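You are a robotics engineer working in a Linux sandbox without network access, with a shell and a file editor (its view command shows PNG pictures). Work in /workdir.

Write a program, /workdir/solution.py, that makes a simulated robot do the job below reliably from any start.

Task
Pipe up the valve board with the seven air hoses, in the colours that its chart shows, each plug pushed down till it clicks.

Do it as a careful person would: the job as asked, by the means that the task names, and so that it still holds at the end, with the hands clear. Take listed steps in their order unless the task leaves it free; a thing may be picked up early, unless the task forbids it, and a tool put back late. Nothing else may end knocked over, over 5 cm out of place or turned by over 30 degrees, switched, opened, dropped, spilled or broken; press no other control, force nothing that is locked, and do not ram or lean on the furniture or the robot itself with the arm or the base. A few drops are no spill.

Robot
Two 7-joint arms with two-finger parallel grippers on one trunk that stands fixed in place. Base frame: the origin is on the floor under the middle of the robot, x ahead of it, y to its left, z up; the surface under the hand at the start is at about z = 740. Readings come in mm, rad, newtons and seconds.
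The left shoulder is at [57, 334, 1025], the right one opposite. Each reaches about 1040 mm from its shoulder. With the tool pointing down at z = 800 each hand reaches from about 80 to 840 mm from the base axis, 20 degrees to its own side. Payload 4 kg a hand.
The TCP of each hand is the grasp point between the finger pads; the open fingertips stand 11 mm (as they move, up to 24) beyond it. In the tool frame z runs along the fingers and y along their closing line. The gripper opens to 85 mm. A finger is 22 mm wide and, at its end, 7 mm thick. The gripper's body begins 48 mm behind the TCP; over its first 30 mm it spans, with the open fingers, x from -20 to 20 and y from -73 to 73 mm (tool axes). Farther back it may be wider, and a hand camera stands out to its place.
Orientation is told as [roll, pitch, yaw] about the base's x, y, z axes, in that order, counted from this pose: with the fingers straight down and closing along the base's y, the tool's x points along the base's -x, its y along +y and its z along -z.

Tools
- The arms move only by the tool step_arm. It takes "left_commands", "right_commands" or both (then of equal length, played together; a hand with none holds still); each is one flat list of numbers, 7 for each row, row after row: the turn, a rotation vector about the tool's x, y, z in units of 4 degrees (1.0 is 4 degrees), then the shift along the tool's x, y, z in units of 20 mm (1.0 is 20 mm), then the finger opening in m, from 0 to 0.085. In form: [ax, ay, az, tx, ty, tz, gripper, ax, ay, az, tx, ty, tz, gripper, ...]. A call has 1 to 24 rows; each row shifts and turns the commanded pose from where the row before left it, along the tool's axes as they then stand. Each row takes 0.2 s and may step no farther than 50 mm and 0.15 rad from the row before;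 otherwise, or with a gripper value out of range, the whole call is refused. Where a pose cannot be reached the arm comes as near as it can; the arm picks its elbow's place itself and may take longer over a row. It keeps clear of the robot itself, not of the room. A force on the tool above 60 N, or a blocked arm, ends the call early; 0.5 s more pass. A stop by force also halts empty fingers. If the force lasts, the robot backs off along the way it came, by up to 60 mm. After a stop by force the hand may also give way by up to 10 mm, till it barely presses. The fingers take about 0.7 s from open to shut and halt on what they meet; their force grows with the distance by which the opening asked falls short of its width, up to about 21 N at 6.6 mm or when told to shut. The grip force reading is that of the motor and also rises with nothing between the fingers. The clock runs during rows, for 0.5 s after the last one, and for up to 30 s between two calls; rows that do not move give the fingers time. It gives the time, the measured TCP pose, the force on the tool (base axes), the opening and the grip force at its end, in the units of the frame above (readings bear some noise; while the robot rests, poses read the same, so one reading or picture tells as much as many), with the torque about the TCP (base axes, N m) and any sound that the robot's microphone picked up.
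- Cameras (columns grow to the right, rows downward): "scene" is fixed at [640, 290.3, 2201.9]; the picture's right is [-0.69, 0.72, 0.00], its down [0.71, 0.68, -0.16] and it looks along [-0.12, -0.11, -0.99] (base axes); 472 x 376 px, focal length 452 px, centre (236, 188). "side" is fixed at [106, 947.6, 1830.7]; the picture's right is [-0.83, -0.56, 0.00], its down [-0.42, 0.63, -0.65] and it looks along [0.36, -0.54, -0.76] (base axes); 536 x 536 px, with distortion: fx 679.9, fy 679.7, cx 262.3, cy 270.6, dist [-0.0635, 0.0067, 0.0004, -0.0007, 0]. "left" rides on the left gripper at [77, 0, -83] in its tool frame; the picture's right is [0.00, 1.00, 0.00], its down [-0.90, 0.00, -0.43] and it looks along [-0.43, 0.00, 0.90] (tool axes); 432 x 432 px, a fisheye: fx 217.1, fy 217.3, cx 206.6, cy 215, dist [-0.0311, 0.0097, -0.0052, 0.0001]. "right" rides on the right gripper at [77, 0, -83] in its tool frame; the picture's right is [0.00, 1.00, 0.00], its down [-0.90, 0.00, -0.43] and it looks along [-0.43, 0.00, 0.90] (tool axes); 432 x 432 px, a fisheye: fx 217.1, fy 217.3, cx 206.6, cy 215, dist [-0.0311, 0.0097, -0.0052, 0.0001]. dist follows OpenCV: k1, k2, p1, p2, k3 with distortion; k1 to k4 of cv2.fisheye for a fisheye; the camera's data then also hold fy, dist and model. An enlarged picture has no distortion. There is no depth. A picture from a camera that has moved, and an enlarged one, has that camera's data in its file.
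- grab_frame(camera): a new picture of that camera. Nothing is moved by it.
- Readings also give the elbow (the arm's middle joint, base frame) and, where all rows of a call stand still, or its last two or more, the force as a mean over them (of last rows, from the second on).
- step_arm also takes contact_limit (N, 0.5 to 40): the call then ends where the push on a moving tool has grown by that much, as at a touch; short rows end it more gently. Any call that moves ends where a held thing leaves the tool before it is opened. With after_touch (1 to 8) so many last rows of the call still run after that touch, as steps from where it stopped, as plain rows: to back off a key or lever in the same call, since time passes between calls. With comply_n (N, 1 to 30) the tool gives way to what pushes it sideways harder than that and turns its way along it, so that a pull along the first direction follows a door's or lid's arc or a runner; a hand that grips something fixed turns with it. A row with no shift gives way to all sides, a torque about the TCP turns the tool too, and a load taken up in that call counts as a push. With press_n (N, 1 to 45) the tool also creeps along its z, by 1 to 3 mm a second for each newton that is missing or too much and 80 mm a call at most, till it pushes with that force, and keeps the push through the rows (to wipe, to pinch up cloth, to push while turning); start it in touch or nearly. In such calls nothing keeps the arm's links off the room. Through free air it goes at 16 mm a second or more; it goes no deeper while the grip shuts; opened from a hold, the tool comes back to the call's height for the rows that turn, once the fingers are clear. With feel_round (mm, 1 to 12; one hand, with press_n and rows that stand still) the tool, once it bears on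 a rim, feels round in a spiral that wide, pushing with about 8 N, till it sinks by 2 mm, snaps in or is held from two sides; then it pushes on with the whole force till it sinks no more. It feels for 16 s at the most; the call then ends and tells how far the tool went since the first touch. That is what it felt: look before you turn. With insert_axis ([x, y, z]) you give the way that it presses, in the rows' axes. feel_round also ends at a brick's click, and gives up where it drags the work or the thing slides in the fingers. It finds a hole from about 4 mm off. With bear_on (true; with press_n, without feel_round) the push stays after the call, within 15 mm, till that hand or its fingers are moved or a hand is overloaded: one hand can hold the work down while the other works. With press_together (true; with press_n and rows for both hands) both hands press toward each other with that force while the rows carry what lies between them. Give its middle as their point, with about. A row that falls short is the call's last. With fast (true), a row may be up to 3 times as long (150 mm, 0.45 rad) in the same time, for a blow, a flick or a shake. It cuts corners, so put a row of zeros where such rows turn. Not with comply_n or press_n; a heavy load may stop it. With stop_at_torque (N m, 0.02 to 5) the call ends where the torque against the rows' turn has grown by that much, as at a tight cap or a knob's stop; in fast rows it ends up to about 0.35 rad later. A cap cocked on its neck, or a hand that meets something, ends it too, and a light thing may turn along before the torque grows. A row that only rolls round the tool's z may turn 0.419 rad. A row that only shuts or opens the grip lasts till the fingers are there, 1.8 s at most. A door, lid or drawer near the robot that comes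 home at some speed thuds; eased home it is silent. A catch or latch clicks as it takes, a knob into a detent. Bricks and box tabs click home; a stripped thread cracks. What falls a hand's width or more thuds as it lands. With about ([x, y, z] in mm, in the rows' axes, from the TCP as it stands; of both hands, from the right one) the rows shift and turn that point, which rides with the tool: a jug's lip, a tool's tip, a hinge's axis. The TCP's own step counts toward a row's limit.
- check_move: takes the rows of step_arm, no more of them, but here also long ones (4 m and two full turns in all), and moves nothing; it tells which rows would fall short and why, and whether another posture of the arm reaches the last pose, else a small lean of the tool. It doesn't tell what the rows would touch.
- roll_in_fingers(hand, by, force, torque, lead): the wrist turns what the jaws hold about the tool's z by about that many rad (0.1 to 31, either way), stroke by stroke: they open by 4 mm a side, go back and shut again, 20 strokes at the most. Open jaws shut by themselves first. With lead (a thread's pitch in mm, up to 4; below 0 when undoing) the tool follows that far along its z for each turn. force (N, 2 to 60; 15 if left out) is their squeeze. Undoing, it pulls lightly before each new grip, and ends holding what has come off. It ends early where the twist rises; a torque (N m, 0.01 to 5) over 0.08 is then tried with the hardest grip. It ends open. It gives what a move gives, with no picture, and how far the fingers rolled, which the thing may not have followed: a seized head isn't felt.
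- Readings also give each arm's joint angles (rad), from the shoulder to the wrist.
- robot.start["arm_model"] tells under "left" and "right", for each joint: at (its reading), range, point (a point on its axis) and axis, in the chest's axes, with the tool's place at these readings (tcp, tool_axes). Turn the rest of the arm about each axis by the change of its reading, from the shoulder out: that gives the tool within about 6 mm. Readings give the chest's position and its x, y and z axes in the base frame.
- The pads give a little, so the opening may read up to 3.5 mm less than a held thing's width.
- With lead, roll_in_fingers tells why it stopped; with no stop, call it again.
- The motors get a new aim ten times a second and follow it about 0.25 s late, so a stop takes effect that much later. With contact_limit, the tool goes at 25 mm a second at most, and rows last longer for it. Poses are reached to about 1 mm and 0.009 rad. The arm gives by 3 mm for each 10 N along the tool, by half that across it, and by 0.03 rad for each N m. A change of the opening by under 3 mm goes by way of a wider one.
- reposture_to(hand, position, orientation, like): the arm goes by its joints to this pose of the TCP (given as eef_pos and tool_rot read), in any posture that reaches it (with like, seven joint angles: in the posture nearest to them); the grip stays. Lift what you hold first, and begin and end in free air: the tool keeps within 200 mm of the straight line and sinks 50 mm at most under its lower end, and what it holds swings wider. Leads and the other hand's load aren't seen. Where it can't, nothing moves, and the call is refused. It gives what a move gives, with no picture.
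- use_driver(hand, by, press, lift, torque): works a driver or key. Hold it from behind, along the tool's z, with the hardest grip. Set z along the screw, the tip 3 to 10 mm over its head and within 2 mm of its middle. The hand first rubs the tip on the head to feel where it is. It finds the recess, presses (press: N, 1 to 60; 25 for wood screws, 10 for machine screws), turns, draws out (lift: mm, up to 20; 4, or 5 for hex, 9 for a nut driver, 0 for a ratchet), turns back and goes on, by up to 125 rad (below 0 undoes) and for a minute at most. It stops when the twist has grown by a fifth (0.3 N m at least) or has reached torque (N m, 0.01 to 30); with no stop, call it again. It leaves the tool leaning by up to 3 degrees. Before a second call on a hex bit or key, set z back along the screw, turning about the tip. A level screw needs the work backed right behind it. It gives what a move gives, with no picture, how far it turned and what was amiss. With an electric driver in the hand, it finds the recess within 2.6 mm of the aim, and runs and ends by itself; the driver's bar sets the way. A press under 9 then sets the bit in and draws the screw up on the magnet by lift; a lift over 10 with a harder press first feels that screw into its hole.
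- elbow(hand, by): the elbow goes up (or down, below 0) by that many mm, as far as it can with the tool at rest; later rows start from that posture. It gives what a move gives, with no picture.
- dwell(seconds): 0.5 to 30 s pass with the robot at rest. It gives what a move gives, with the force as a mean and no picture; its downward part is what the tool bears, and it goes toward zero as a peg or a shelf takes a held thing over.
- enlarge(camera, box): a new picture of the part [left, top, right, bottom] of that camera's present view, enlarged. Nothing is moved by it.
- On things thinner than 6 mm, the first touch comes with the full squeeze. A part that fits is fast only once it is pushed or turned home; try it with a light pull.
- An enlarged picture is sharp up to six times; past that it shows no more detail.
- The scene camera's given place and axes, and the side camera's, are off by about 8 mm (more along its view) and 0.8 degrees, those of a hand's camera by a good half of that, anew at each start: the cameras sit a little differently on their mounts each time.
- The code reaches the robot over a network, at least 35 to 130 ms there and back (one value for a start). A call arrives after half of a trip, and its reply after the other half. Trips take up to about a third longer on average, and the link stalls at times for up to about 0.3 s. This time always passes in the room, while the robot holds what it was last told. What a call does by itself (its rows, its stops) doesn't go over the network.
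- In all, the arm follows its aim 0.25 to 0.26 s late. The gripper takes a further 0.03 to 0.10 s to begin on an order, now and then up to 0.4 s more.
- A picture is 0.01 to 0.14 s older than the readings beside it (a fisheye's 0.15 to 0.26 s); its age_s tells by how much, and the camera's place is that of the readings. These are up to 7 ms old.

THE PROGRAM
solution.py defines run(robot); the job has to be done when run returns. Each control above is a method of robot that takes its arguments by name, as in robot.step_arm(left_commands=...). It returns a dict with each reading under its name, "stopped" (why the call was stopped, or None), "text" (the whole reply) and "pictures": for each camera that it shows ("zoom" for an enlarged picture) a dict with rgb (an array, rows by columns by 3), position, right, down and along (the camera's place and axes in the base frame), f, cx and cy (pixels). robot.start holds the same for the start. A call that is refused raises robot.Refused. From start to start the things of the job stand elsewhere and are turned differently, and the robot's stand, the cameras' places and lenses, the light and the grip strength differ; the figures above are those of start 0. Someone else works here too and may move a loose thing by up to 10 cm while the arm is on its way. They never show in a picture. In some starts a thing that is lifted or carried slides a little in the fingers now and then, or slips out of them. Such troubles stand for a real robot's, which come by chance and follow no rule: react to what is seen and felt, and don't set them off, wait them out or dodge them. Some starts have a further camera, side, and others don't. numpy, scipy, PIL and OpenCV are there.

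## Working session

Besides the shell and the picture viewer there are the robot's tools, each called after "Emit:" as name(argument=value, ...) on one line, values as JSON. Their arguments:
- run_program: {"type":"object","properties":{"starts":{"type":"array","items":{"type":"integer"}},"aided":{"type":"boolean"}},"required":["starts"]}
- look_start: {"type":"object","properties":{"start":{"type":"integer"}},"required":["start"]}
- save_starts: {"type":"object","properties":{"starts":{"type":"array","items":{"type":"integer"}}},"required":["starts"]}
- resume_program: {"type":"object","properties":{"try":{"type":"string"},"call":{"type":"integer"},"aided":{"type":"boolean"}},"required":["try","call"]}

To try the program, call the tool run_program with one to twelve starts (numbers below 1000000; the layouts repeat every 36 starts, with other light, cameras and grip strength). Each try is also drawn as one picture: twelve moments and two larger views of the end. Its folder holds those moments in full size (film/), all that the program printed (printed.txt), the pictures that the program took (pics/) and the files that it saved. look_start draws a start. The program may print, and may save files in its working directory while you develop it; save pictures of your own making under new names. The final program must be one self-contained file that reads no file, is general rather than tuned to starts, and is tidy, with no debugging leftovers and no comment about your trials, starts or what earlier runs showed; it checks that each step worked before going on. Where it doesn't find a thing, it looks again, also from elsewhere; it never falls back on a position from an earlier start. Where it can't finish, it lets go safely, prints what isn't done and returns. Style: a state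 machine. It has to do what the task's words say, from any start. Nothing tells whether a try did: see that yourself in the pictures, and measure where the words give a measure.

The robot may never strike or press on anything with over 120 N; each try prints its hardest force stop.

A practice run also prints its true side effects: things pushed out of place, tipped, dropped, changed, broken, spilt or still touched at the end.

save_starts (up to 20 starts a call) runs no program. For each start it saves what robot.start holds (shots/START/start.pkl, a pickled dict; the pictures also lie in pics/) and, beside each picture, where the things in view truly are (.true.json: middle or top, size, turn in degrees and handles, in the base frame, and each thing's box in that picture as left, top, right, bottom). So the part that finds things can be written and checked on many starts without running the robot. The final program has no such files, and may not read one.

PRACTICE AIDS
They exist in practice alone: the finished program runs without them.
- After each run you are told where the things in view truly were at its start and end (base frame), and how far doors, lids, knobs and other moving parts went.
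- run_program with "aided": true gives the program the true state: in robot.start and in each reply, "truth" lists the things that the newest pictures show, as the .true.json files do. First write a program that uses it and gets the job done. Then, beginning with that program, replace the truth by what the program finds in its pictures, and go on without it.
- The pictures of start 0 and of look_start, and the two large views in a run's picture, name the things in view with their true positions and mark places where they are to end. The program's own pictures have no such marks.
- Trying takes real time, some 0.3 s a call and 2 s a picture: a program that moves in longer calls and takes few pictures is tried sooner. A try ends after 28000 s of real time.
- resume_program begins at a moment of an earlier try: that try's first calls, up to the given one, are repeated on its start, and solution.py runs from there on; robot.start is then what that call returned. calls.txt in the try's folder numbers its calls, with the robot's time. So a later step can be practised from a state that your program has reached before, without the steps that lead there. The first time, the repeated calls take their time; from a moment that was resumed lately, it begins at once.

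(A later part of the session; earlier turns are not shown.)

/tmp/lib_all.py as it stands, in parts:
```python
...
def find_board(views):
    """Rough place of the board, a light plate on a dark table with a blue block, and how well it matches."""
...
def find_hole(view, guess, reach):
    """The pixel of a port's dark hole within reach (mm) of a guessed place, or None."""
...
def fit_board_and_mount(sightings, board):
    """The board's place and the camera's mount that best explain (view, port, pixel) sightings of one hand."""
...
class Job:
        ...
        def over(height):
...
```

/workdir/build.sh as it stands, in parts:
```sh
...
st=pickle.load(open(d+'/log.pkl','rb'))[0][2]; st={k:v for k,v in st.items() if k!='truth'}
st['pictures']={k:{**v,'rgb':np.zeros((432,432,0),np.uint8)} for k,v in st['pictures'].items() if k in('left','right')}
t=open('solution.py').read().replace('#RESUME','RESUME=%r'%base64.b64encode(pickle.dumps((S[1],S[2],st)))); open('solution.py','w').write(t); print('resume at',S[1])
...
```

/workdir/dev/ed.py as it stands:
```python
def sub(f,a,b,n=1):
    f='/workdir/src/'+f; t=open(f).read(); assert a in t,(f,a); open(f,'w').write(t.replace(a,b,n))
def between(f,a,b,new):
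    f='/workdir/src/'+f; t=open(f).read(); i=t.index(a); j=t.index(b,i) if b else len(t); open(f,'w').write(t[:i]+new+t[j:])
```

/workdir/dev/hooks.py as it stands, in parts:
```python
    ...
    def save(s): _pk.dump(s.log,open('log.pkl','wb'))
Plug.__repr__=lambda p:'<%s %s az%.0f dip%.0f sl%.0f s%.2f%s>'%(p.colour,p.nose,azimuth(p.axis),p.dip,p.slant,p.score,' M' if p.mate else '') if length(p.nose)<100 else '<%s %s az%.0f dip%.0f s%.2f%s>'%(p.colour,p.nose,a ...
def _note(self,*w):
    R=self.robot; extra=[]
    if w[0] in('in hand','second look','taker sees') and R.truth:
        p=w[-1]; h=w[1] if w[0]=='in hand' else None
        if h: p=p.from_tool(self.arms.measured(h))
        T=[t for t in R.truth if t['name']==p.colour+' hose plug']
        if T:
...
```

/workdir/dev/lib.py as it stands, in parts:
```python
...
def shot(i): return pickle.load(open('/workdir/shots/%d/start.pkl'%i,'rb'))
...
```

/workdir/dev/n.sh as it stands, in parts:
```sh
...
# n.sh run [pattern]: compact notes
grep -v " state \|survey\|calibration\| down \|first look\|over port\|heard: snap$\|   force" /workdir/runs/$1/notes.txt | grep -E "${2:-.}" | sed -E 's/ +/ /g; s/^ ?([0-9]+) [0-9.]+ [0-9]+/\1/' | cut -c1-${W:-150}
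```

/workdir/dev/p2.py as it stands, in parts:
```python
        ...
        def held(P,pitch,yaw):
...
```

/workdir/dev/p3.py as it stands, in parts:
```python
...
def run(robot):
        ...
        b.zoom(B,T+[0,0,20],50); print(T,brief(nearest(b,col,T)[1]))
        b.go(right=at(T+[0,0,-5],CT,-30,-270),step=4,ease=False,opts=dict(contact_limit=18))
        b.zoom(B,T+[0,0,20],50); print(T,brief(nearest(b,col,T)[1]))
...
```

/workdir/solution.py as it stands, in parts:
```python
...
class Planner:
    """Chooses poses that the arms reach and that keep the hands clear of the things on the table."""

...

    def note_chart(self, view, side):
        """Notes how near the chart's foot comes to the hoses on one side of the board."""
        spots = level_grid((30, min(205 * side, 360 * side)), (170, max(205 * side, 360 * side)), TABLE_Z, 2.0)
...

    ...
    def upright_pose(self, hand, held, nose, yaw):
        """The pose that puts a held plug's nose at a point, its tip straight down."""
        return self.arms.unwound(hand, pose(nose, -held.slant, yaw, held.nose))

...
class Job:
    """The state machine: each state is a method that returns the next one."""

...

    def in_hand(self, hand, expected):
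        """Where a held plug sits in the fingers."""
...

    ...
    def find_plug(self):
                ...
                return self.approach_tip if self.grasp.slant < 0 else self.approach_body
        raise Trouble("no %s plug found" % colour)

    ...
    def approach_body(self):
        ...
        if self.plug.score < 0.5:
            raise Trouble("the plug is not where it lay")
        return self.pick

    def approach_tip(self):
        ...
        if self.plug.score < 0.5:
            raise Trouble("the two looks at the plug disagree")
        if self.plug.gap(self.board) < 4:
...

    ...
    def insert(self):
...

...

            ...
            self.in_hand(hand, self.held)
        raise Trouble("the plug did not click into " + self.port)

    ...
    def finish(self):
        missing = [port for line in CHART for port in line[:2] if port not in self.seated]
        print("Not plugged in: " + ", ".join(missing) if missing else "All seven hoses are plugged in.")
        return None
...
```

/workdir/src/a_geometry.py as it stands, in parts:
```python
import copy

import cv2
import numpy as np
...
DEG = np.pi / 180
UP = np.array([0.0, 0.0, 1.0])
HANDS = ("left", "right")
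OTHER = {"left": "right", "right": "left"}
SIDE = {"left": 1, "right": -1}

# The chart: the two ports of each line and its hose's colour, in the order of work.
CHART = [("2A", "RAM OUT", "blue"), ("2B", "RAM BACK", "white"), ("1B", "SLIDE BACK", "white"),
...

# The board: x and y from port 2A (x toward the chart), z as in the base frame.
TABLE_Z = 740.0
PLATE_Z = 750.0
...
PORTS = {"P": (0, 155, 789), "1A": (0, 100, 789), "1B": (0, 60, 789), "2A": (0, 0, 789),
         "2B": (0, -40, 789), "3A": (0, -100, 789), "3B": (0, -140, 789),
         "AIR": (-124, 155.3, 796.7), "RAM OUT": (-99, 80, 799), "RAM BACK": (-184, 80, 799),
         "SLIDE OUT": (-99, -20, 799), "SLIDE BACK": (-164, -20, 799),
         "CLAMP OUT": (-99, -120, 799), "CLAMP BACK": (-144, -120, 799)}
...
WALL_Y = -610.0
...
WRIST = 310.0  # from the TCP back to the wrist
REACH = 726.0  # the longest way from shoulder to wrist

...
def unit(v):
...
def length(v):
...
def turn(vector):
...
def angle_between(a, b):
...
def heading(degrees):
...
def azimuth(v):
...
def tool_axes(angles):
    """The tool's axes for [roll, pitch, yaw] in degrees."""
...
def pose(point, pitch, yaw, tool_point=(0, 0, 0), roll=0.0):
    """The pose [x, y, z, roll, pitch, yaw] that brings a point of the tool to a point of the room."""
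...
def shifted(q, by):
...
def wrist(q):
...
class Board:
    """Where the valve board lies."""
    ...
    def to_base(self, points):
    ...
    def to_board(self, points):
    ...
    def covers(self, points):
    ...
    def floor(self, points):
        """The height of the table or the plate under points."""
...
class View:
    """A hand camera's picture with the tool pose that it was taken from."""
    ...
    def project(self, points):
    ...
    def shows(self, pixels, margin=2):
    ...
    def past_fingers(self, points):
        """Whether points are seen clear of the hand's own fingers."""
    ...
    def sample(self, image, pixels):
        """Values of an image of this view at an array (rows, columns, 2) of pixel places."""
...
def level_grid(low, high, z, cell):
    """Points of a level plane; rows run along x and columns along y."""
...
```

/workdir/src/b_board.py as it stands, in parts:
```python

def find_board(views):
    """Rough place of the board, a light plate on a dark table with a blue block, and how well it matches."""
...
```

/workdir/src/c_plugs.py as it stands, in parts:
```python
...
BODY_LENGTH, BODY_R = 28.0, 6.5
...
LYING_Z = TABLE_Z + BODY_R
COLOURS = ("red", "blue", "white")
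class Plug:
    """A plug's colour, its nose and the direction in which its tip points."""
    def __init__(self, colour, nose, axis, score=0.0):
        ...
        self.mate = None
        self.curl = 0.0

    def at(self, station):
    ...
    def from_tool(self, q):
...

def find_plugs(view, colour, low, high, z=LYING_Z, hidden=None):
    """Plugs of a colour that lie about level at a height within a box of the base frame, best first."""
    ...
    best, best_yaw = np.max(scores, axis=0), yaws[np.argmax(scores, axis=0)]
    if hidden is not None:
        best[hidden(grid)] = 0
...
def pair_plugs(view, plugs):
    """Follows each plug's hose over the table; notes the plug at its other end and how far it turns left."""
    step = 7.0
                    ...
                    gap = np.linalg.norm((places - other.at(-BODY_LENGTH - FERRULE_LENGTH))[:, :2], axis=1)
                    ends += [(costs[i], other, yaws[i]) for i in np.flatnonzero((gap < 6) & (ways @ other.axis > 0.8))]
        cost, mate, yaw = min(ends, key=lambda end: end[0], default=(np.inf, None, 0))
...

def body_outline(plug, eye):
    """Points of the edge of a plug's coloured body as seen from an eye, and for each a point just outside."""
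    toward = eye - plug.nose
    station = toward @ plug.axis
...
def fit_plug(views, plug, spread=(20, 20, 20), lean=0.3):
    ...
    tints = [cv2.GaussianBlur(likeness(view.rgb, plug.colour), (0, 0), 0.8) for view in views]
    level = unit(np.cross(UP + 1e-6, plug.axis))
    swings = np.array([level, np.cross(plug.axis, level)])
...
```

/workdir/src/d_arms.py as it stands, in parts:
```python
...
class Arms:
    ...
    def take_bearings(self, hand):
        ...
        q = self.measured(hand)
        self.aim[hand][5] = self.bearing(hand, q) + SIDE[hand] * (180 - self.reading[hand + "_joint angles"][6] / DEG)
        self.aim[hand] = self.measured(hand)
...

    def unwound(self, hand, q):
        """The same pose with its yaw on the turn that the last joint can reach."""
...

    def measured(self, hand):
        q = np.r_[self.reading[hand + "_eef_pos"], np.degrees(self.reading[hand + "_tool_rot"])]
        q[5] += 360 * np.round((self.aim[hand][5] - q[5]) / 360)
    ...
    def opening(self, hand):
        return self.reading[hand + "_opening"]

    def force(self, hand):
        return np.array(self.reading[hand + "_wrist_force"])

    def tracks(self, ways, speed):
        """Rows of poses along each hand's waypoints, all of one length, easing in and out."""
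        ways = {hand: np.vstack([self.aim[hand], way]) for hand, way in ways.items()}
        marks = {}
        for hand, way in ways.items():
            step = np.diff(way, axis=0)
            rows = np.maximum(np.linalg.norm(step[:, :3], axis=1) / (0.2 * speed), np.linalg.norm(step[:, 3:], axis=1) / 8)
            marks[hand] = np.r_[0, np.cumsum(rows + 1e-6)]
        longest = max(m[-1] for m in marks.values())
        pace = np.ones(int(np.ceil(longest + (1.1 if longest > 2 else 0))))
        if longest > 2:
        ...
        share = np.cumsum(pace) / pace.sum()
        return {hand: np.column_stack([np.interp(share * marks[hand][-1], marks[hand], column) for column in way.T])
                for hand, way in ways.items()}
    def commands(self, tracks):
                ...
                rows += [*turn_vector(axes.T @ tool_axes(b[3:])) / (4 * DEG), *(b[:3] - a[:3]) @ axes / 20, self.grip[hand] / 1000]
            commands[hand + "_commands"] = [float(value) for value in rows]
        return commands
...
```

View /workdir/v/m.png

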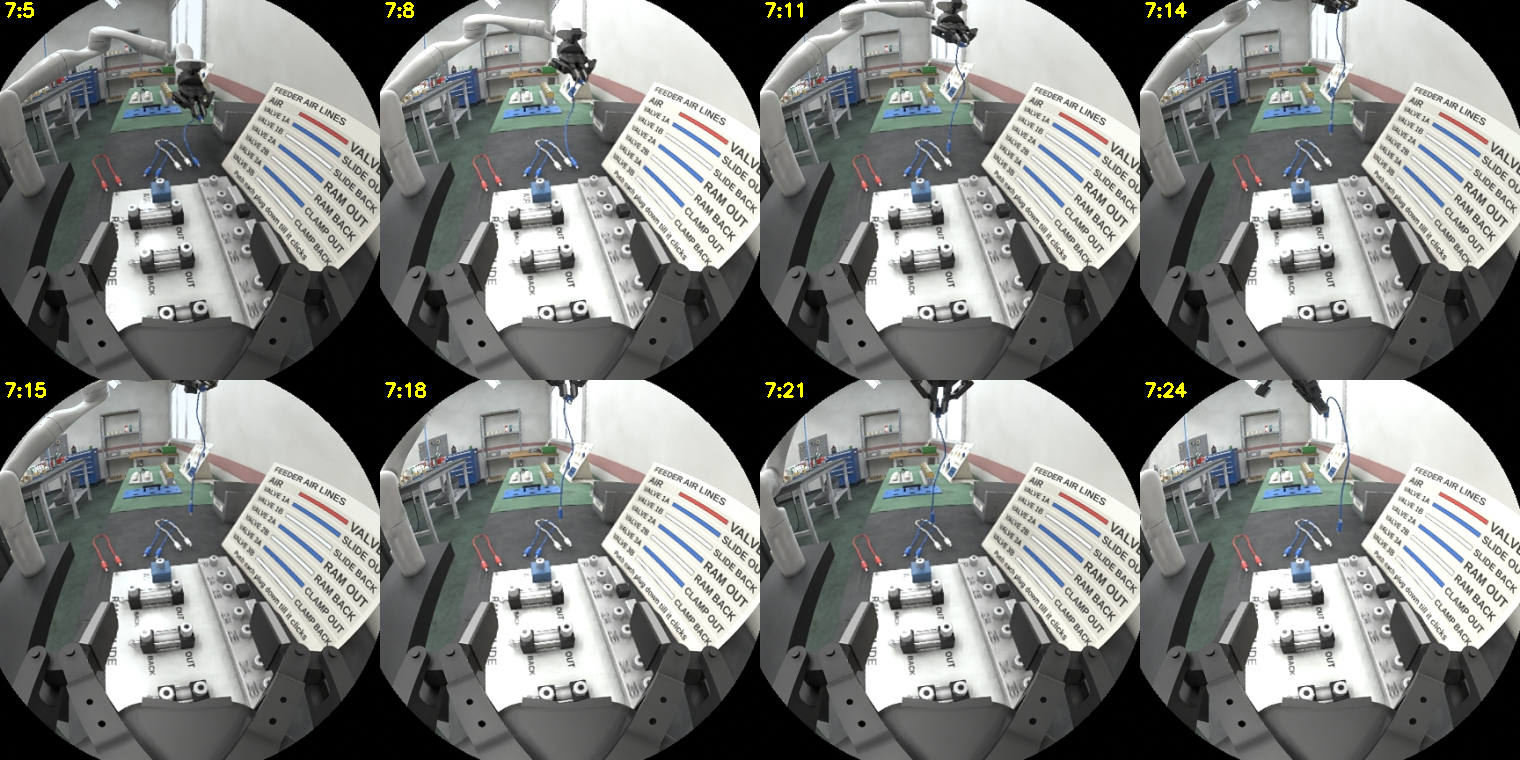

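```bash
cd /workdir && mkdir -p old && cp -r src old/src_handover && PYTHONPATH=dev python3 - <<'E'
from ed import *
# ---- perception: plugs on any plane, hanging plugs
between('c_plugs.py','def find_plugs(','    if hidden is not None:','''def plug_scores(tint, cell, yaws):
    """For a picture of a plane: how much a plug's body shows at each place, and at which of some yaws."""
    scores = []
    for yaw in yaws:
        quarters, round_it = plug_masks(yaw, cell)
        body = np.min([cv2.filter2D(tint, -1, mask) for mask in quarters], axis=0)
        scores.append(body - cv2.filter2D(tint, -1, round_it))
    return np.max(scores, axis=0), np.array(yaws)[np.argmax(scores, axis=0)]


def find_hanging(views, expected):
    """The plug that hangs tip down near an expected place, by the crossing of its sights in some views."""
    cell, system, target = 1.0, 1e-3 * np.eye(3), 1e-3 * expected.middle
    for view in views:
        across = unit(np.cross(UP, expected.middle - view.position))
        up, right = np.mgrid[-70:70:cell, -70:70:cell]
        grid = expected.middle + up[..., None] * UP + right[..., None] * across
        pixels = view.project(grid)
        score = plug_scores(view.sample(likeness(view.rgb, expected.colour), pixels) * view.shows(pixels), cell, (-10, 0, 10))[0]
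        score *= np.exp(-(up ** 2 + right ** 2) / 8000)
        point = grid[np.unravel_index(score.argmax(), score.shape)]
        sight = unit(point - view.position)
        system, target = system + np.eye(3) - np.outer(sight, sight), target + point - sight * (sight @ point)
    return fit_plug(views, Plug(expected.colour, np.linalg.solve(system, target) - UP * BODY_LENGTH / 2, -UP))


def find_plugs(view, colour, low, high, z=LYING_Z, hidden=None):
    """Plugs of a colour that lie about level at a height within a box of the base frame, best first."""
    cell = 1.5
    grid = level_grid(low, high, z, cell)
    pixels = view.project(grid)
    best, best_yaw = plug_scores(view.sample(likeness(view.rgb, colour), pixels) * view.shows(pixels), cell, range(0, 180, 10))
''')
sub('c_plugs.py','''    level = unit(np.cross(UP + 1e-6, plug.axis))''','''    level = unit(np.cross(UP + [1e-3, 0, 0], plug.axis))''')
sub('c_plugs.py','''        self.curl = 0.0
''','')
sub('c_plugs.py','''"""Follows each plug's hose over the table; notes the plug at its other end and how far it turns left."""''','''"""Follows each plug's hose over the table and notes the plug at its other end as its mate."""''')
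between('c_plugs.py','                    ends += [(costs[i]','\n\ndef body_outline','''                    ends += [(cost, other) for cost in costs[(gap < 6) & (ways @ other.axis > 0.8)]]
        cost, mate = min(ends, key=lambda end: end[0], default=(np.inf, None))
        plug.mate = mate if cost < 14 else None
''')
sub('../dev/hooks.py',"' M%.0f'%p.curl","' M'")
between('a_geometry.py','# The chart:','\n# The board','''# The chart, in the order of work: each line's valve port, its other port, its hose's colour, and the hand for the valve.
CHART = [("2A", "RAM OUT", "blue", "left"), ("2B", "RAM BACK", "white", "right"), ("1B", "SLIDE BACK", "white", "left"),
         ("3A", "CLAMP OUT", "blue", "right"), ("1A", "SLIDE OUT", "blue", "left"), ("3B", "CLAMP BACK", "white", "right"),
         ("P", "AIR", "red", "left")]
''')
between('d_arms.py','    def unwound(','    def measured(','''    def wound(self, hand, q):
        """How far into its turn the last joint stands at a pose: it goes from 5 to 355 degrees."""
        return SIDE[hand] * (q[5] - self.bearing(hand, q))

    def unwound(self, hand, q):
        """The same pose with its yaw on the turn that the last joint can reach."""
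        return np.r_[q[:5], q[5] - SIDE[hand] * 360 * (self.wound(hand, q) // 360)]

''')
E
cat > src/e_plan.py <<'E'


# Ways to hold a plug, as its place in the tool frame.
FINGER_END = 24.0
BY_BODY = Plug(None, (14, 0, FINGER_END - 6), (1, 0, 0))  # from above, to lift it off the table
BY_TIP = Plug(None, (12.5, 0, FINGER_END - 7), (-1, 0, 0))  # from above, to hand it over
SLANTED = Plug(None, (8.1, 0, FINGER_END + 9.2), (0.5, 0, 0.866))  # in the air, to push it in

# The hand in the tool frame: the corners of its half-open fingertips, and balls as x, y, z and radius.
FINGER_CORNERS = np.array([(x, y, FINGER_END) for x in (-11, 11) for y in (-17, 17)])
HAND_BALLS = np.array([(0, 9, 12, 10), (0, -9, 12, 10), (0, 20, -12, 13), (0, -20, -12, 13), (0, 30, -38, 16),
                       (0, -30, -38, 16), (0, 25, -65, 24), (0, -25, -65, 24), (0, 0, -105, 44), (77, 0, -90, 20),
                       (-45, 0, -120, 18), (0, 0, -160, 48), (60, 25, -180, 25), (60, -25, -180, 25),
                       (0, 0, -230, 48), (0, 0, -310, 62)], float)

# What stands about, as boxes in the board's frame: the valves, the air block and cylinders, the bin, the tools, the wall.
BOXES = np.array([[(-30, -165, 700), (45, 180, 790)], [(-147, 132, 700), (-101, 178, 797)],
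                  [(-225, 65, 700), (-85, 95, 799)], [(-205, -35, 700), (-85, -5, 799)],
                  [(-185, -135, 700), (-85, -105, 799)], [(115, 400, 700), (400, 700, 875)],
                  [(105, -700, 700), (400, -230, 860)], [(-900, -900, 0), (400, WALL_Y, 3000)]], float)


def hand_balls(q):
    return q[:3] + HAND_BALLS[:, :3] @ tool_axes(q[3:]).T


def hands_gap(a, b):
    """The least distance between two hands at their poses."""
    distances = np.linalg.norm(hand_balls(a)[:, None] - hand_balls(b), axis=2)
    return float((distances - HAND_BALLS[:, 3] - HAND_BALLS[:, 3:]).min())


def drawn_back(q, by):
    return shifted(q, -by * tool_axes(q[3:])[:, 2])


def upright_pose(held, nose, yaw):
    """The pose that puts a held plug's nose at a point, its tip straight down."""
    return pose(nose, -held.slant, yaw, held.nose)


def dangling(held, q):
    """The plug at the other end of the hose, where it hangs from a plug that a hand holds at a pose."""
    plug, dips = held.from_tool(q), (-90, -45, 0, 40, 90)
    behind, below = np.interp(plug.dip, dips, (0, 45, 70, 70, 44)), np.interp(plug.dip, dips, (408, 395, 365, 336, 313))
    return Plug(plug.colour, plug.at(-11.5) + np.sign(held.slant) * behind * heading(q[5]) - below * UP, -UP)


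class Planner:
    """Chooses poses that the arms reach and that keep the hands clear of the things on the table."""

    def __init__(self, arms, board):
        self.arms = arms
        self.board = board
        self.seated = set()
        self.chart_edge = {1: 60.0, -1: 60.0}

    def note_chart(self, view, side):
        """Notes how near the chart's foot comes to the hoses on one side of the board."""
        spots = level_grid((30, min(205 * side, 360 * side)), (170, max(205 * side, 360 * side)), TABLE_Z, 2.0)
        light = view.sample(likeness(view.rgb, "white"), view.project(self.board.to_base(spots))) > 0.4
        wide = cv2.morphologyEx(light.astype(np.uint8), cv2.MORPH_OPEN, np.ones((10, 10), np.uint8)) > 0
        self.chart_edge[side] = float(np.clip(spots[wide][:, 0].min(initial=150), 50, 150))

    def room(self, q):
        """The least distance from the hand at a pose to anything but the table and the hoses."""
        centres = self.board.to_board(hand_balls(q))
        boxes = np.array([*BOXES, *(np.add(PORTS[port], [(-6, -6, 0), (6, 6, 45)]) for port in self.seated)])
        outside = np.maximum(np.maximum(boxes[:, 0] - centres[:, None], centres[:, None] - boxes[:, 1]), 0)
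        gaps = np.linalg.norm(outside, axis=2).min(axis=1)
        x, y, z = centres.T
        edge = np.where(np.abs(y) < 200, 60, np.where(y > 0, self.chart_edge[1], self.chart_edge[-1]))
        chart = np.max([0.87 * (edge - x) + 0.5 * (z - TABLE_Z), np.abs(y) - 360, z - 1010], axis=0)
        return float((np.minimum(gaps, chart) - HAND_BALLS[:, 3]).min())

    def crowding(self, q):
        """How deep the hand at a pose reaches into the arches of the hoses that are plugged in."""
        angles = np.linspace(0.3, np.pi - 0.3, 9)[:, None]
        arches = [np.add(PORTS[a], np.subtract(PORTS[b], PORTS[a]) * (1 - np.cos(angles)) / 2) + UP * (35 + 70 * np.sin(angles))
                  for a, b, _, _ in CHART if a in self.seated and b in self.seated]
        centres = self.board.to_board(hand_balls(q))
        return sum(max(20 - (np.linalg.norm(arch[:, None] - centres, axis=2) - HAND_BALLS[:, 3]).min(), 0) for arch in arches)

    def strain(self, hand, q):
        """Zero for an easy pose, growing as the arm nears its length or the end of a joint."""
        to_wrist = wrist(q) - self.arms.shoulder[hand]
        span, wound = length(to_wrist), self.arms.wound(hand, q)
        if not 300 < span < REACH or not 8 < wound < 352:
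            return np.inf
        bend = np.arccos((span ** 2 + FOREARM ** 2 - UPPER_ARM ** 2) / (2 * FOREARM * span))
        rise = np.arcsin(to_wrist[2] / span) - bend
        folded = angle_between(heading(azimuth(to_wrist)) * np.cos(rise) + UP * np.sin(rise), tool_axes(q[3:])[:, 2])
        if folded > 112:
            return np.inf
        return (max(span - 660, 0) + max(400 - span, 0) + 3 * max(abs(wound - 180) - 150, 0) + 3 * max(folded - 95, 0)
                + 3 * max(25 - folded, 0))

    def grasp_pose(self, hand, plug, grasp, roll=0.0):
        """The pose in which a hand has a lying plug in a grasp from above."""
        way = np.sign(grasp.slant)
        askew = np.clip(plug.dip, -10, 24)
        q = pose(plug.nose, -way * (plug.dip - askew), azimuth(-way * plug.axis), grasp.nose + [0.08 * abs(askew), 0, 0], roll)
        corners = q[:3] + FINGER_CORNERS @ tool_axes(q[3:]).T
        q[2] += max(np.max(self.board.floor(corners) + 0.8 - corners[:, 2]), 0)
        q = self.arms.unwound(hand, q)
        wound = self.arms.wound(hand, q)
        q[5] += SIDE[hand] * (np.clip(wound, 14, 346) - wound)
        return q

    def best_grasp(self, hand, plug, grasp):
        """The cost and the roll of the best way to take a lying plug in a grasp."""
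        options = []
        for roll in (0, 5, -5, 10, -10, 14, -14):
            q = self.grasp_pose(hand, plug, grasp, roll)
            room = self.room(q)
            cost = 0.5 * self.strain(hand, shifted(q, 25 * UP)) + 4 * abs(roll) + 5 * max(12 - room, 0)
            options.append((cost if room > -3 else np.inf, roll))
        return min(options)

    def best_insertion(self, ports, shunned):
        """The yaws at which the hands best stand at their ports together, away from those that are shunned."""
        choices = []
        for hand, port in ports.items():
            liked = 270 if PORTS[port][0] == 0 else 0
            options = []
            for wound in range(-60, 391, 10):
                q = upright_pose(SLANTED, self.board.port(port), SIDE[hand] * wound)
                strain = max(self.strain(hand, q), self.strain(hand, drawn_back(q, 70)))
                if strain < np.inf:
                    room = min(self.room(q), self.room(shifted(q, 15 * UP - 40 * heading(q[5]))))
                    options.append((0.5 * strain + (wound - liked) ** 2 / 150 + 10 * max(6 - room, 0) + self.crowding(q)
                                    + sum(60 for yaw in shunned.get(port, ()) if abs(yaw - q[5]) < 25), q))
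            choices.append(sorted(options, key=lambda option: option[0])[:15])
        best = min(itertools.product(*choices), key=lambda pair: sum(cost for cost, _ in pair)
                   + (10 * max(25 - hands_gap(pair[0][1], pair[1][1]), 0) if len(pair) > 1 else 0))
        return {hand: q[5] for hand, (_, q) in zip(ports, best)}

    def raised_pose(self, hand, held, nose, yaw=None):
        """The cost and the pose of the best way to hold a plug up so that the other one hangs at a point."""
        bearing, options = azimuth(nose - self.arms.shoulder[hand]), []
        if yaw is None:
            stances = [(pitch, bearing + SIDE[hand] * wound) for pitch in (15, 35, 55) for wound in (110, 145)]
        else:
            stances = [(-held.slant, yaw)]
        for stance in stances:
            q = pose(np.zeros(3), *stance)
            q = shifted(q, nose - dangling(held, q).nose)
            options.append((self.strain(hand, q) + 10 * max(40 - self.room(q), 0), q))
        return min(options, key=lambda option: option[0])

    def best_hang(self, holder, held, yaws, near):
        """The holder's pose and the taker's yaw for taking a hanging plug, if it can be over the bare table."""
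        taker, options = OTHER[holder], []
        for x, y in itertools.product(range(-220, -59, 40), (-290, -245, -140, -50, 50, 140, 245, 290)):
            nose = self.board.to_base([x, y, 835 if abs(y) > 200 else 915])
            place = 0.3 * abs(x + 140) + (0 if abs(y) > 200 else 150) + 0.1 * length((nose - near)[:2])
            for turned in (0, -25, 25, -50, 50):
                cost, raised = self.raised_pose(holder, held, nose, yaws[holder] + turned if holder in yaws else None)
                take = upright_pose(SLANTED, nose, yaws[taker] + turned)
                cost += max(self.strain(taker, take), self.strain(taker, drawn_back(take, 90)))
                if cost < np.inf:
                    cost += 10 * max(15 - self.room(take), 0) + 5 * max(40 - hands_gap(raised, drawn_back(take, 90)), 0)
                    options.append((cost + place + 0.5 * abs(turned) + self.crowding(take), raised, take[5]))
        if not options:
            raise Trouble("there is no place where both hands reach the hose")
        return min(options, key=lambda option: option[0])[1:]

    def giving_pose(self, hand, held, nose, yaw):
        return self.arms.unwound(hand, pose(nose, 15 - held.slant / 2, yaw, held.nose))

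    def best_handover(self, giver, held, anchor):
        """The giver's best pose for handing over a plug that it has by the tip, its hose being fast at an anchor."""
        side, taker, options = SIDE[giver], OTHER[giver], []
        for x, y, yaw in itertools.product(range(-240, -39, 40), range(-120, 281, 40), (70, 90, 110)):
            nose = self.board.to_base([x, side * y, 935])
            away = length((nose - anchor)[:2])
            give = self.giving_pose(giver, held, nose, side * yaw)
            take = self.arms.unwound(taker, taking_pose(held.from_tool(give), give[5]))
            cost = (abs(away - 150) + 3 * max(away - 190, 0) + 0.2 * abs(x + 140) + 0.5 * abs(yaw - 90) + 0.1 * abs(y - 200)
                    + self.strain(giver, give) + self.strain(taker, drawn_back(take, 70)) + self.strain(taker, take))
            options.append((cost + 5 * max(30 - self.room(drawn_back(give, 70)), 0), give))
        return min(options, key=lambda option: option[0])[1]


def taking_pose(plug, yaw):
    """The pose at a yaw that has a plug, pointing about down, in the slanted grasp."""
    lean = np.degrees(np.arctan2(plug.axis @ heading(yaw), -plug.axis[2]))
    return pose(plug.nose, -SLANTED.slant - lean, yaw, SLANTED.nose)
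E
cat > src/f_job.py <<'E'


TRAVEL_Z = 960.0


class Job:
    """The state machine: each state is a method that returns the next one."""

    def __init__(self, robot):
        self.robot = robot
        self.arms = Arms(robot)
        self.board = self.planner = None
        self.seated = set()
        self.colour = self.ports = self.valve_hand = self.yaws = None
        self.held = {}  # for each hand that holds a plug: where the plug is in its tool frame
        self.fit = []  # the hands whose grasp is fit for pushing in, in the order of their taking
        self.hand = self.plug = self.grasp = self.roll = self.seen_from = self.taking_yaw = None
        self.shunned, self.missed = {}, []
        self.troubles = 0

    def run(self):
        state = self.locate_board
        while state:
            self.note("state", state.__name__)
            try:
                state = state()
            except Trouble as trouble:
                self.note("TROUBLE", trouble)
                state = self.recover

    def note(self, *words):
        pass

    # Helpers

    def rest_pose(self, hand):
        q = pose(self.board.to_base([-120, SIDE[hand] * 330, TRAVEL_Z]), 0, SIDE[hand] * 90)
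        return self.arms.drawn_in(hand, q)

    def follow(self, speed=230.0, then=(), **ways):
        """Follows waypoints through free air, with the elbows set for them and for poses that come after."""
        for hand, way in ways.items():
            self.arms.prepare(hand, [*way, *then], self.board.origin[1] + WALL_Y)
        self.arms.go(speed, **ways)

    def travel(self, height=TRAVEL_Z, speed=230.0, then=(), **targets):
        self.follow(speed, then, **{hand: self.arms.route(hand, q, height) for hand, q in targets.items()})

    def rest(self, *hands):
        away = {hand: self.rest_pose(hand) for hand in hands if length(self.arms.aim[hand] - self.rest_pose(hand)) > 5}
        if away:
            self.travel(**away)

    def anchor(self):
        """The port that already holds one end of the hose in work, or None."""
        return next((self.board.port(port) for port in self.ports.values() if port in self.seated), None)

    def survey(self, hand):
        """A picture of the table at one hand's side, and the loose plugs of the wanted colour in it."""
        self.rest(hand)
        view = self.arms.look(hand)
        self.planner.note_chart(view, SIDE[hand])

        def hidden(grid):
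            x, y, _ = np.moveaxis(self.board.to_board(grid), 2, 0)
            behind = x > np.where(np.abs(y) < 200, 50, self.planner.chart_edge[SIDE[hand]])
            return self.board.covers(grid) | behind | (np.abs(y) > 600) | ~view.past_fingers(grid)

        middle = self.board.to_base([-130, SIDE[hand] * 320, 0])[:2]
        plugs = find_plugs(view, self.colour, middle - 280, middle + 280, hidden=hidden)
        self.note("survey", hand, self.planner.chart_edge, plugs)
        return view, plugs

    def clutter(self, view, plug, grasp):
        """The share of the table under the fingers of a grasp that other plugs and hoses cover."""
        along, across = np.meshgrid(np.arange(-12, 12.1, 1.5), np.r_[-19:-9:1.5, 10:20:1.5])
        level = unit(plug.axis * [1, 1, 0])
        spots = plug.nose - np.sign(grasp.slant) * grasp.nose[0] * level + along[..., None] * level + across[..., None] * np.cross(UP, level)
        tints = [view.sample(likeness(view.rgb, colour), view.project(spots)) for colour in COLOURS]
        return float(np.mean((np.max(tints, axis=0) > 0.25) & ~self.board.covers(spots)))

    def check_holding(self):
        for hand in self.held:
            if not 6 < self.arms.opening(hand) < 15:
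                raise Trouble("the %s hand has no plug in its fingers" % hand)

    def close_on(self, hand, plug):
        self.arms.set_grip(hand, 0)
        self.held[hand] = plug.to_tool(self.arms.measured(hand)).centred()
        self.check_holding()

    def open(self, hand, opening):
        self.arms.set_grip(hand, opening)
        self.held.pop(hand, None)
        self.fit = [other for other in self.fit if other != hand]

    def over_port(self, hand, height, behind=0.0):
        """The pose that holds a hand's plug over its port, or some way short of it."""
        yaw = self.yaws[hand]
        return upright_pose(self.held[hand], self.board.port(self.ports[hand]) + height * UP - behind * heading(yaw), yaw)

    def in_hand(self, hand):
        self.arms.look(hand, self.arms.point(hand, self.held[hand].middle))
        self.note("in hand", hand, self.held[hand])

    # States

    def locate_board(self):
        arms = self.arms
        self.board, match = find_board([View(self.robot.start["pictures"][hand], arms.measured(hand)[:3]) for hand in HANDS])
        self.planner = Planner(arms, self.board)
        self.planner.seated = self.seated
        for hand in HANDS:
            angles = arms.joints(hand)
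            if min(angles[1], angles[3], angles[5]) < 0 or abs(angles[2]) > 2 or abs(angles[4]) > 2:
                arms.reposture(hand, np.r_[arms.aim[hand][:5], SIDE[hand] * 60])
        self.rest(*HANDS)
        return self.calibrate

    def calibrate(self):
        arms, boards = self.arms, []
        for hand in HANDS:
            side, sightings = SIDE[hand], []
            for place, pitch, yaw in (((-170, 50, 930), 0, 170), ((-100, 0, 880), 50, 90), ((-40, 30, 920), -20, 40)):
                q = arms.drawn_in(hand, pose(self.board.to_base(np.multiply(place, (1, side, 1))), pitch, side * yaw))
                q[5] += arms.bearing(hand, q) if pitch < 0 else 0
                self.travel(height=920, **{hand: arms.drawn_in(hand, q)})
                view = arms.look(hand)
                holes = {port: find_hole(view, self.board.port(port), 15) for port in PORTS}
                sightings += [(view, port, pixel) for port, pixel in holes.items() if pixel is not None]
            board, arms.mount[hand], error = fit_board_and_mount(sightings, self.board)
            self.note("calibration", hand, len(sightings), board.origin, board.yaw, arms.mount[hand][0], error)
            boards.append(np.r_[board.origin[:2], board.yaw, board.origin[2]])
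            self.rest(hand)
        self.board = self.planner.board = Board(*np.mean(boards, axis=0))
        return self.next_line

    def next_line(self):
        line = next((line for line in CHART if not self.seated >= set(line[:2])), None)
        if line is None:
            return self.finish
        valve, other, self.colour, self.valve_hand = line
        self.ports = {self.valve_hand: valve, OTHER[self.valve_hand]: other}
        self.troubles = 0
        self.yaws = self.planner.best_insertion(self.ports, self.shunned)
        self.note("line", self.ports, self.yaws)
        return self.decide

    def decide(self):
        """Chooses the next step from what the hands hold and what is plugged in."""
        if self.seated >= set(self.ports.values()):
            return self.next_line
        if not self.held:
            return self.find_plug
        if len(self.held) == 1:
            return self.hang
        return self.bring_to_ports if self.fit == [OTHER[self.valve_hand], self.valve_hand] else self.let_hang

    def find_plug(self):
        for hand in (self.valve_hand, OTHER[self.valve_hand]):
            view, plugs = self.survey(hand)
            options = []
            for plug in plugs:
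                cost, roll = self.planner.best_grasp(hand, plug, BY_BODY)
                cost += 300 * self.clutter(view, plug, BY_BODY) + 50 * max(0.7 - plug.score, 0)
                cost += sum(100 for place in self.missed if length(place - plug.middle) < 15)
                options.append((cost, plug, roll))
            cost, self.plug, self.roll = min(options, key=lambda option: option[0], default=(np.inf, None, 0))
            if cost < np.inf:
                self.hand, self.grasp, self.seen_from = hand, BY_BODY, view.position
                self.note("way", round(cost), self.plug, hand, self.roll)
                return self.pick
        raise Trouble("no %s plug found" % self.colour)

    def pick(self):
        arms, hand, plug = self.arms, self.hand, self.plug
        planned = self.planner.grasp_pose(hand, plug, self.grasp, self.roll)

        def grasp_pose():
            q = self.planner.grasp_pose(hand, plug, self.grasp, self.roll)
            return np.r_[q[:5], q[5] + 360 * np.round((planned[5] - q[5]) / 360)]

        self.missed.append(plug.middle)
        aside = unit(np.cross(UP, plug.axis))
        aside *= np.sign(aside @ (arms.shoulder[hand] - plug.nose))
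        arms.grip[hand] = 21.0 if self.grasp.slant > 0 else 18.0
        self.travel(height=920, then=[planned], **{hand: arms.drawn_in(hand, shifted(planned, 85 * UP + 65 * aside))})
        views = [arms.look(hand, plug.middle, 60)]
        sight = (self.seen_from - plug.middle) / (self.seen_from - plug.middle)[2]
        guesses = [plug.dipped(dip).shifted(sight * rise) for rise, dip in ((0, 0), (4, 15), (10, 0), (14, 20), (25, 30))]
        plug = best_fit(views, guesses, spread=(20, 20, 5), lean=0.1)
        self.note("first look", plug)
        if plug.score < 0.5:
            raise Trouble("the plug is not where it lay")
        arms.go(**{hand: [shifted(grasp_pose(), 60 * UP), shifted(grasp_pose(), 30 * UP)]})
        views.append(arms.look(hand, plug.middle))
        plug = fit_plug(views, plug)
        self.note("second look", plug)
        if plug.score < 0.4:
            raise Trouble("the two looks at the plug disagree")
        if plug.gap(self.board) < 4:
            sight = views[-1].position - plug.nose
            plug = plug.shifted(-plug.gap(self.board) * sight / sight[2])
        arms.go(100, **{hand: shifted(grasp_pose(), 14 * UP)})
        arms.settle(hand, shifted(grasp_pose(), 14 * UP))
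        arms.move(options={"contact_limit": 6}, **{hand: grasp_pose()})
        self.note("down", grasp_pose(), arms.measured(hand) - grasp_pose(), arms.force(hand), bool(arms.reading["stopped"]))
        self.close_on(hand, plug)
        arms.go(120, **{hand: arms.drawn_in(hand, shifted(arms.aim[hand], 50 * UP))})
        self.check_holding()
        self.missed.pop()
        return self.decide

    def hang_plan(self, holder):
        """Where a hand is to hold its plug up; the other's yaw is such that the hose will end up untwisted."""
        yaws = {hand: yaw for hand, yaw in self.yaws.items() if hand != holder or hand in self.fit}
        raised, self.taking_yaw = self.planner.best_hang(holder, self.held[holder], yaws, self.arms.aim[holder][:3])
        self.note("hang", holder, raised, self.taking_yaw)
        return raised

    def hang(self):
        """Lifts the held plug till the other one hangs free."""
        arms, (holder,) = self.arms, self.held
        raised = self.hang_plan(holder)
        start = arms.aim[holder]
        way = start + np.linspace(0, 1, 9)[1:, None] * (raised - start)
        way[:, :2] = start[:2]
        self.rest(OTHER[holder])
        self.follow(180, **{holder: [arms.drawn_in(holder, q) for q in way] + [raised]})
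        self.check_holding()
        return self.take

    def let_hang(self):
        """The hand that took its plug last goes up, and the other brings its own under it and lets go."""
        arms, holder = self.arms, self.fit[-1]
        giver = OTHER[holder]
        raised = self.hang_plan(holder)
        below = dangling(self.held[holder], raised)
        end = pose(below.nose + 60 * UP - 70 * heading(self.taking_yaw), -30, self.taking_yaw, self.held[giver].nose)
        share = np.linspace(0, 1, 9)[1:, None]
        ways = {hand: arms.aim[hand] + share * (q - arms.aim[hand]) for hand, q in ((holder, raised), (giver, end))}
        bulge = np.sin(np.pi * share)
        ways[holder][:, 2:3] += 0 * bulge
        ways[giver][:, :3] += 190 * bulge * unit([0.3, SIDE[giver], 0])
        ways[giver][:, 4] = np.clip(ways[giver][:, 4], -30, 30)
        ways[giver] = np.array([arms.drawn_in(giver, q) for q in ways[giver]])
        self.note("gaps", np.array([hands_gap(a, b) for a, b in zip(*ways.values())]), np.linalg.norm((ways[giver] - ways[holder])[:, :3], axis=1))
        self.follow(180, **ways)
        self.check_holding()
        self.open(giver, 40)
        return self.take

    def take(self):
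        """The free hand looks at the hanging plug from two sides and takes it in the slanted grasp."""
        arms, (holder,), yaw = self.arms, self.held, self.taking_yaw
        taker, plug = OTHER[holder], dangling(self.held[holder], arms.measured(holder))
        ready = drawn_back(taking_pose(plug, yaw), 70)
        ready = shifted(ready, -25 * heading(yaw))
        aside = heading(yaw + 90) * np.sign(heading(yaw + 90) @ (arms.shoulder[taker] - plug.nose))
        arms.grip[taker] = 40.0
        views = []
        for q in (shifted(ready, 80 * aside), ready):
            self.travel(then=[taking_pose(plug, yaw)], **{taker: arms.drawn_in(taker, q)})
            self.robot.dwell(seconds=0.5)
            views.append(arms.look(taker, plug.middle, 80))
        self.check_holding()
        self.note("expected", plug)
        plug = find_hanging(views, plug)
        self.note("taker sees", plug)
        if plug.score < 0.4:
            raise Trouble("no plug is seen to hang from the hose")
        arms.grip[taker] = 30.0
        arms.go(90, **{taker: [drawn_back(taking_pose(plug, yaw), 40), taking_pose(plug, yaw)]})
        arms.settle(taker, taking_pose(plug, yaw))
        near = fit_plug([arms.look(taker, plug.middle)], plug, spread=(5, 5, 0.1), lean=0.01)
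        self.note("taker sees", near)
        self.close_on(taker, plug)
        self.fit.append(taker)
        self.in_hand(taker)
        return self.decide

    def bring_to_ports(self):
        arms = self.arms
        ways = {}
        for hand in HANDS:
            start, end = arms.aim[hand], self.over_port(hand, 17, 40)
            ways[hand] = [np.r_[start[:2], 1000, start[3:]], np.r_[drawn_back(end, 70)[:2], 990, end[3:]], drawn_back(end, 70), end]
        side = self.valve_hand
        ways[side][0][:3] -= 110 * heading(arms.aim[side][5])
        ways = {hand: np.array([arms.drawn_in(hand, q) for q in way]) for hand, way in ways.items()}
        self.note("gaps", np.array([hands_gap(a, b) for a, b in zip(*ways.values())]), np.linalg.norm((ways["left"] - ways["right"])[:, :3], axis=1))
        self.follow(160, **ways)
        self.check_holding()
        arms.go(60, **{hand: self.over_port(hand, 17) for hand in HANDS})
        for hand in HANDS:
            self.in_hand(hand)
        return self.insert

    def insert(self):
        arms = self.arms
        for hand in HANDS:
            port = self.board.port(self.ports[hand])
            arms.settle(hand, self.over_port(hand, 17))
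            arms.move(options={"contact_limit": 4}, **{hand: self.over_port(hand, 4)})
            self.note("entered", self.ports[hand], self.held[hand].from_tool(arms.measured(hand)).nose - port, arms.force(hand), bool(arms.reading["stopped"]))
        for hand in HANDS:
            port = self.board.port(self.ports[hand])
            inward = unit((arms.shoulder[hand] - port) * [1, 1, 0])
            arms.move(options={"contact_limit": 24}, **{hand: shifted(self.over_port(hand, -16), 5 * inward)})
            self.note("pushed", self.ports[hand], self.held[hand].from_tool(arms.measured(hand)).nose - port, arms.heard, arms.force(hand))
            if "snap" not in arms.heard:
                arms.look(hand, port)
                raise Trouble("the plug did not click into " + self.ports[hand])
            self.seated.add(self.ports[hand])
            arms.go(**{hand: self.over_port(hand, 0)})
        return self.release

    def release(self):
        arms = self.arms
        for hand in HANDS:
            self.open(hand, 24)
        arms.go(120, **{hand: [drawn_back(arms.aim[hand], 35), shifted(drawn_back(arms.aim[hand], 70), -30 * heading(arms.aim[hand][5]))]
                        for hand in HANDS})
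        for hand in (self.valve_hand, OTHER[self.valve_hand]):
            self.rest(hand)
        self.robot.grab_frame(camera="scene")
        return self.decide

    def recover(self):
        arms = self.arms
        self.troubles += 1
        if self.troubles > 3 or any(arms.opening(hand) > 5 for hand in self.held):
            return self.finish
        for hand in HANDS:
            self.open(hand, 25)
        self.rest(*HANDS)
        return self.decide

    def finish(self):
        missing = [port for line in CHART for port in line[:2] if port not in self.seated]
        print("Not plugged in: " + ", ".join(missing) if missing else "All seven hoses are plugged in.")
        return None


def run(robot):
    Job(robot).run()
E
PYTHONPATH=dev python3 - <<'E'
from ed import *
sub('a_geometry.py','import copy\n','import copy\nimport itertools\n')
sub('a_geometry.py','REACH = 726.0','UPPER_ARM, FOREARM = 421.0, 314.0\nREACH = 726.0')
between('d_arms.py','        ways = {hand: np.vstack([self.aim[hand], way])','        pace = np.ones(','''        ways = {hand: np.vstack([self.aim[hand], way]) for hand, way in ways.items()}
        rows = {}
        for hand, way in ways.items():
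            step = np.diff(way, axis=0)
            rows[hand] = np.maximum(np.linalg.norm(step[:, :3], axis=1) / (0.2 * speed), np.linalg.norm(step[:, 3:], axis=1) / 8)
        marks = np.r_[0, np.cumsum(np.max(list(rows.values()), axis=0) + 1e-6)]
        longest = marks[-1]
''')
sub('d_arms.py','np.interp(share * marks[hand][-1], marks[hand], column)','np.interp(share * longest, marks, column)')
sub('d_arms.py','''"""Rows of poses along each hand's waypoints, all of one length, easing in and out."""''','''"""Rows of poses along the hands' waypoints, which they pass together, easing in and out."""''')
E
./build.sh; cat > dev/fake.py <<'E'
# kinematic dry run of the whole job with made-up perception: reports reach/joint/wall/gap problems
from lib import *
import sys
Plug.__repr__=lambda p:'<%s az%.0f>'%(p.nose.round(),azimuth(p.axis))
B=pickle.load(open('/workdir/dev/boards.pkl','rb'))
class R:
    def __init__(s,st):
        s.start=shot(st); s.k={h:Linkage(s.start,h) for h in HANDS}; s.j={h:np.array(s.start[h+'_joint angles']) for h in HANDS}
        s.q={h:np.r_[s.start[h+'_eef_pos'],np.degrees(s.start[h+'_tool_rot'])] for h in HANDS}; s.t=0; s.bad={}; s.tag=''
    def read(s):
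        r={'stopped':None,'text':'heard: snap','pictures':{}}
        for h in HANDS: r.update({h+'_eef_pos':s.q[h][:3],h+'_tool_rot':np.radians(s.q[h][3:]),h+'_joint angles':s.j[h],h+'_opening':12.,h+'_wrist_force':np.zeros(3)})
        return r
    def flag(s,what,v): s.bad[(s.tag,what)]=max(s.bad.get((s.tag,what),0),round(v))
    def step_arm(s,**k):
        rows={h:np.reshape(k[h+'_commands'],(-1,7)) for h in HANDS if h+'_commands' in k}
        for i in range(len(next(iter(rows.values())))):
            for h,r in rows.items():
                A=tool_axes(s.q[h][3:]); p=s.q[h][:3]+A@r[i,3:6]*20; A=A@turn(r[i,:3]*4*DEG)
                assert length(r[i,3:6])*20<=50 and length(r[i,:3])*4*DEG<=.15,(s.tag,r[i])
                s.q[h]=np.r_[p,Rotation.from_matrix(A*[-1,1,-1]).as_euler('xyz',degrees=True)]; s.j[h]=s.k[h].follow(s.j[h],s.q[h])
                P=s.k[h].placed(s.j[h])[0]; L=s.k[h].limits; over=np.maximum(L[:,0]-s.j[h],s.j[h]-L[:,1])
                if over.max()>0: s.flag(h[0]+'j%d'%(over.argmax()+1),over.max()/DEG)
                if length(P[7]-p)>3: s.flag(h[0]+'reach',length(P[7]-p))
                if P[3,1]<s.job.board.origin[1]+WALL_Y+85: s.flag('wall',s.job.board.origin[1]+WALL_Y+85-P[3,1])
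                if s.job.planner.room(s.q[h])<0: s.flag(h[0]+'room',-s.job.planner.room(s.q[h]))
            g=hands_gap(*s.q.values())
            if g<15: s.flag('hands',15-g)
            a,b=[np.vstack([np.linspace(P[1],P[3],8),np.linspace(P[3],P[5],8),np.linspace(P[5],P[5]+.6*(P[7]-P[5]),5)]) for P in (s.k[h].placed(s.j[h])[0] for h in HANDS)]
            g=np.linalg.norm(a[:,None]-b,axis=2).min()
            if g<125: s.flag('arms',125-g)
            J=s.job
            if len(J.held)==2:
                e=[J.held[h].from_tool(s.q[h]).at(-60) for h in HANDS]
                if length(e[0]-e[1])>300: s.flag('taut',length(e[0]-e[1]))
            if len(J.held)==1 and J.arms.grip[OTHER[next(iter(J.held))]]>0 and s.tag.endswith('take'):
                h=next(iter(J.held)); d=dangling(J.held[h],s.q[h]); line=d.nose+UP*np.arange(40,300,10)[:,None]
                g=(np.linalg.norm(line[:,None]-hand_balls(s.q[OTHER[h]])[2:],axis=2)-HAND_BALLS[2:,3]).min()
                if g<0: s.flag('hose',-g)
            s.t+=.2
        s.t+=.6; return s.read()
    def reposture_to(s,hand,position,orientation,like):
        s.q[hand]=np.r_[position,np.degrees(orientation)]; s.j[hand]=np.array(like); s.t+=1.5; s.nrep=getattr(s,'nrep',0)+1
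        for _ in range(5): s.j[hand]=s.k[hand].follow(s.j[hand],s.q[hand])
        return s.read()
    def dwell(s,**k): return s.read()
    grab_frame=dwell
class V: position=np.array([0,0,1000.])
def same(views,p,**k):
    p=p[0] if isinstance(p,list) else p
    return Plug(p.colour,p.nose,p.axis,1.0)
fit_plug=best_fit=find_hanging=same
def true_plugs(st):
    H={}
    for f in glob.glob('/workdir/shots/%d/pics/*.true.json'%st):
        T=json.load(open(f)); T=T if isinstance(T,list) else T.get('things',T)
        for t in T:
            if 'hose plug' in t['name']:
                a=heading(t['yaw']+90); a*=-np.sign(a[1]*(t['centre'][1]-B[st][1])); H[tuple(t['centre'])]=Plug(t['name'].split()[0],t['centre']+11.5*a,a,1)
    return list(H.values())
def dry(st,verbose=False):
    r=R(st); j=r.job=Job(r); P=true_plugs(st); j.arms.look=lambda *a,**k:V; j.clutter=lambda *a:0
    def survey(h):
        j.rest(h); j.planner.chart_edge={1:130,-1:130}
        return V,[p for p in P if p.colour==j.colour and SIDE[h]*(p.nose[1]-B[st][1])>0]
    j.survey=survey; j.calibrate=j.next_line; globals()['find_board']=lambda v:(Board(*B[st]),1)
    def note(*w):
        if w[0]=='state':
            r.tag=(j.ports[j.valve_hand] if j.ports else '')+' '+w[1]
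            if w[1]=='pick':
                near=sorted([p for p in P if p.colour==j.colour],key=lambda p:length(p.nose-j.plug.nose))[:2]
                if len(near)>1 and length(near[1].nose-j.plug.nose)>60: near=near[:1]
                for p in near: P.remove(p)
        elif w[0]=='TROUBLE' or verbose and w[0] in verbose: print('  ',r.tag,*w)
    j.note=note; t=time.time(); j.run(); print(st,np.round(B[st][:2]),'t%.0f cpu%.0f rep%d'%(r.t,time.time()-t,getattr(r,'nrep',0)),'; '.join('%s %s %d'%(*k,v) for k,v in r.bad.items())[:700])
if __name__=='__main__':
    np.set_printoptions(precision=0)
    for st in sys.argv[1].split(','): dry(int(st),sys.argv[2:])
E
cd dev; python3 fake.py 13 line hang gaps | cut -c1-900 | (head -12; tail -2)
```

```text
1314 solution.py
    next_line line {'left': '2A', 'right': 'RAM OUT'} {'left': np.float64(270.0), 'right': np.float64(0.0)}Traceback (most recent call last):
  File "/workdir/dev/fake.py", line 78, in <module>
    for st in sys.argv[1].split(','): dry(int(st),sys.argv[2:])
                                      ~~~^^^^^^^^^^^^^^^^^^^^^^
  File "/workdir/dev/fake.py", line 75, in dry
    j.note=note; t=time.time(); j.run(); print(st,np.round(B[st][:2]),'t%.0f cpu%.0f rep%d'%(r.t,time.time()-t,getattr(r,'nrep',0)),'; '.join('%s %s %d'%(*k,v) for k,v in r.bad.items())[:700])
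                                ~~~~~^^
  File "/tmp/lib_all.py", line 933, in run
    state = state()
  File "/tmp/lib_all.py", line 1098, in pick
    plug = best_fit(views, guesses, spread=(20, 20, 5), lean=0.1)
  File "/tmp/lib_all.py", line 497, in best_fit
    return max((fit_plug(views, guess, **limits) for guess in guesses), key=lambda plug: plug.score)
  File "/tmp/lib_all.py", line 497, in <genexpr>
    return max((fit_plug(views, guess, **limits) for guess in guesses), key=lambda plug: plug.score)
                ~~~~~~~~^^^^^^^^^^^^^^^^^^^^^^^^
  File "/tmp/lib_all.py", line 470, in fit_plug
    tints = [cv2.GaussianBlur(likeness(view.rgb, plug.colour), (0, 0), 0.8) for view in views]
                                       ^^^^^^^^
AttributeError: type object 'V' has no attribute 'rgb'
```

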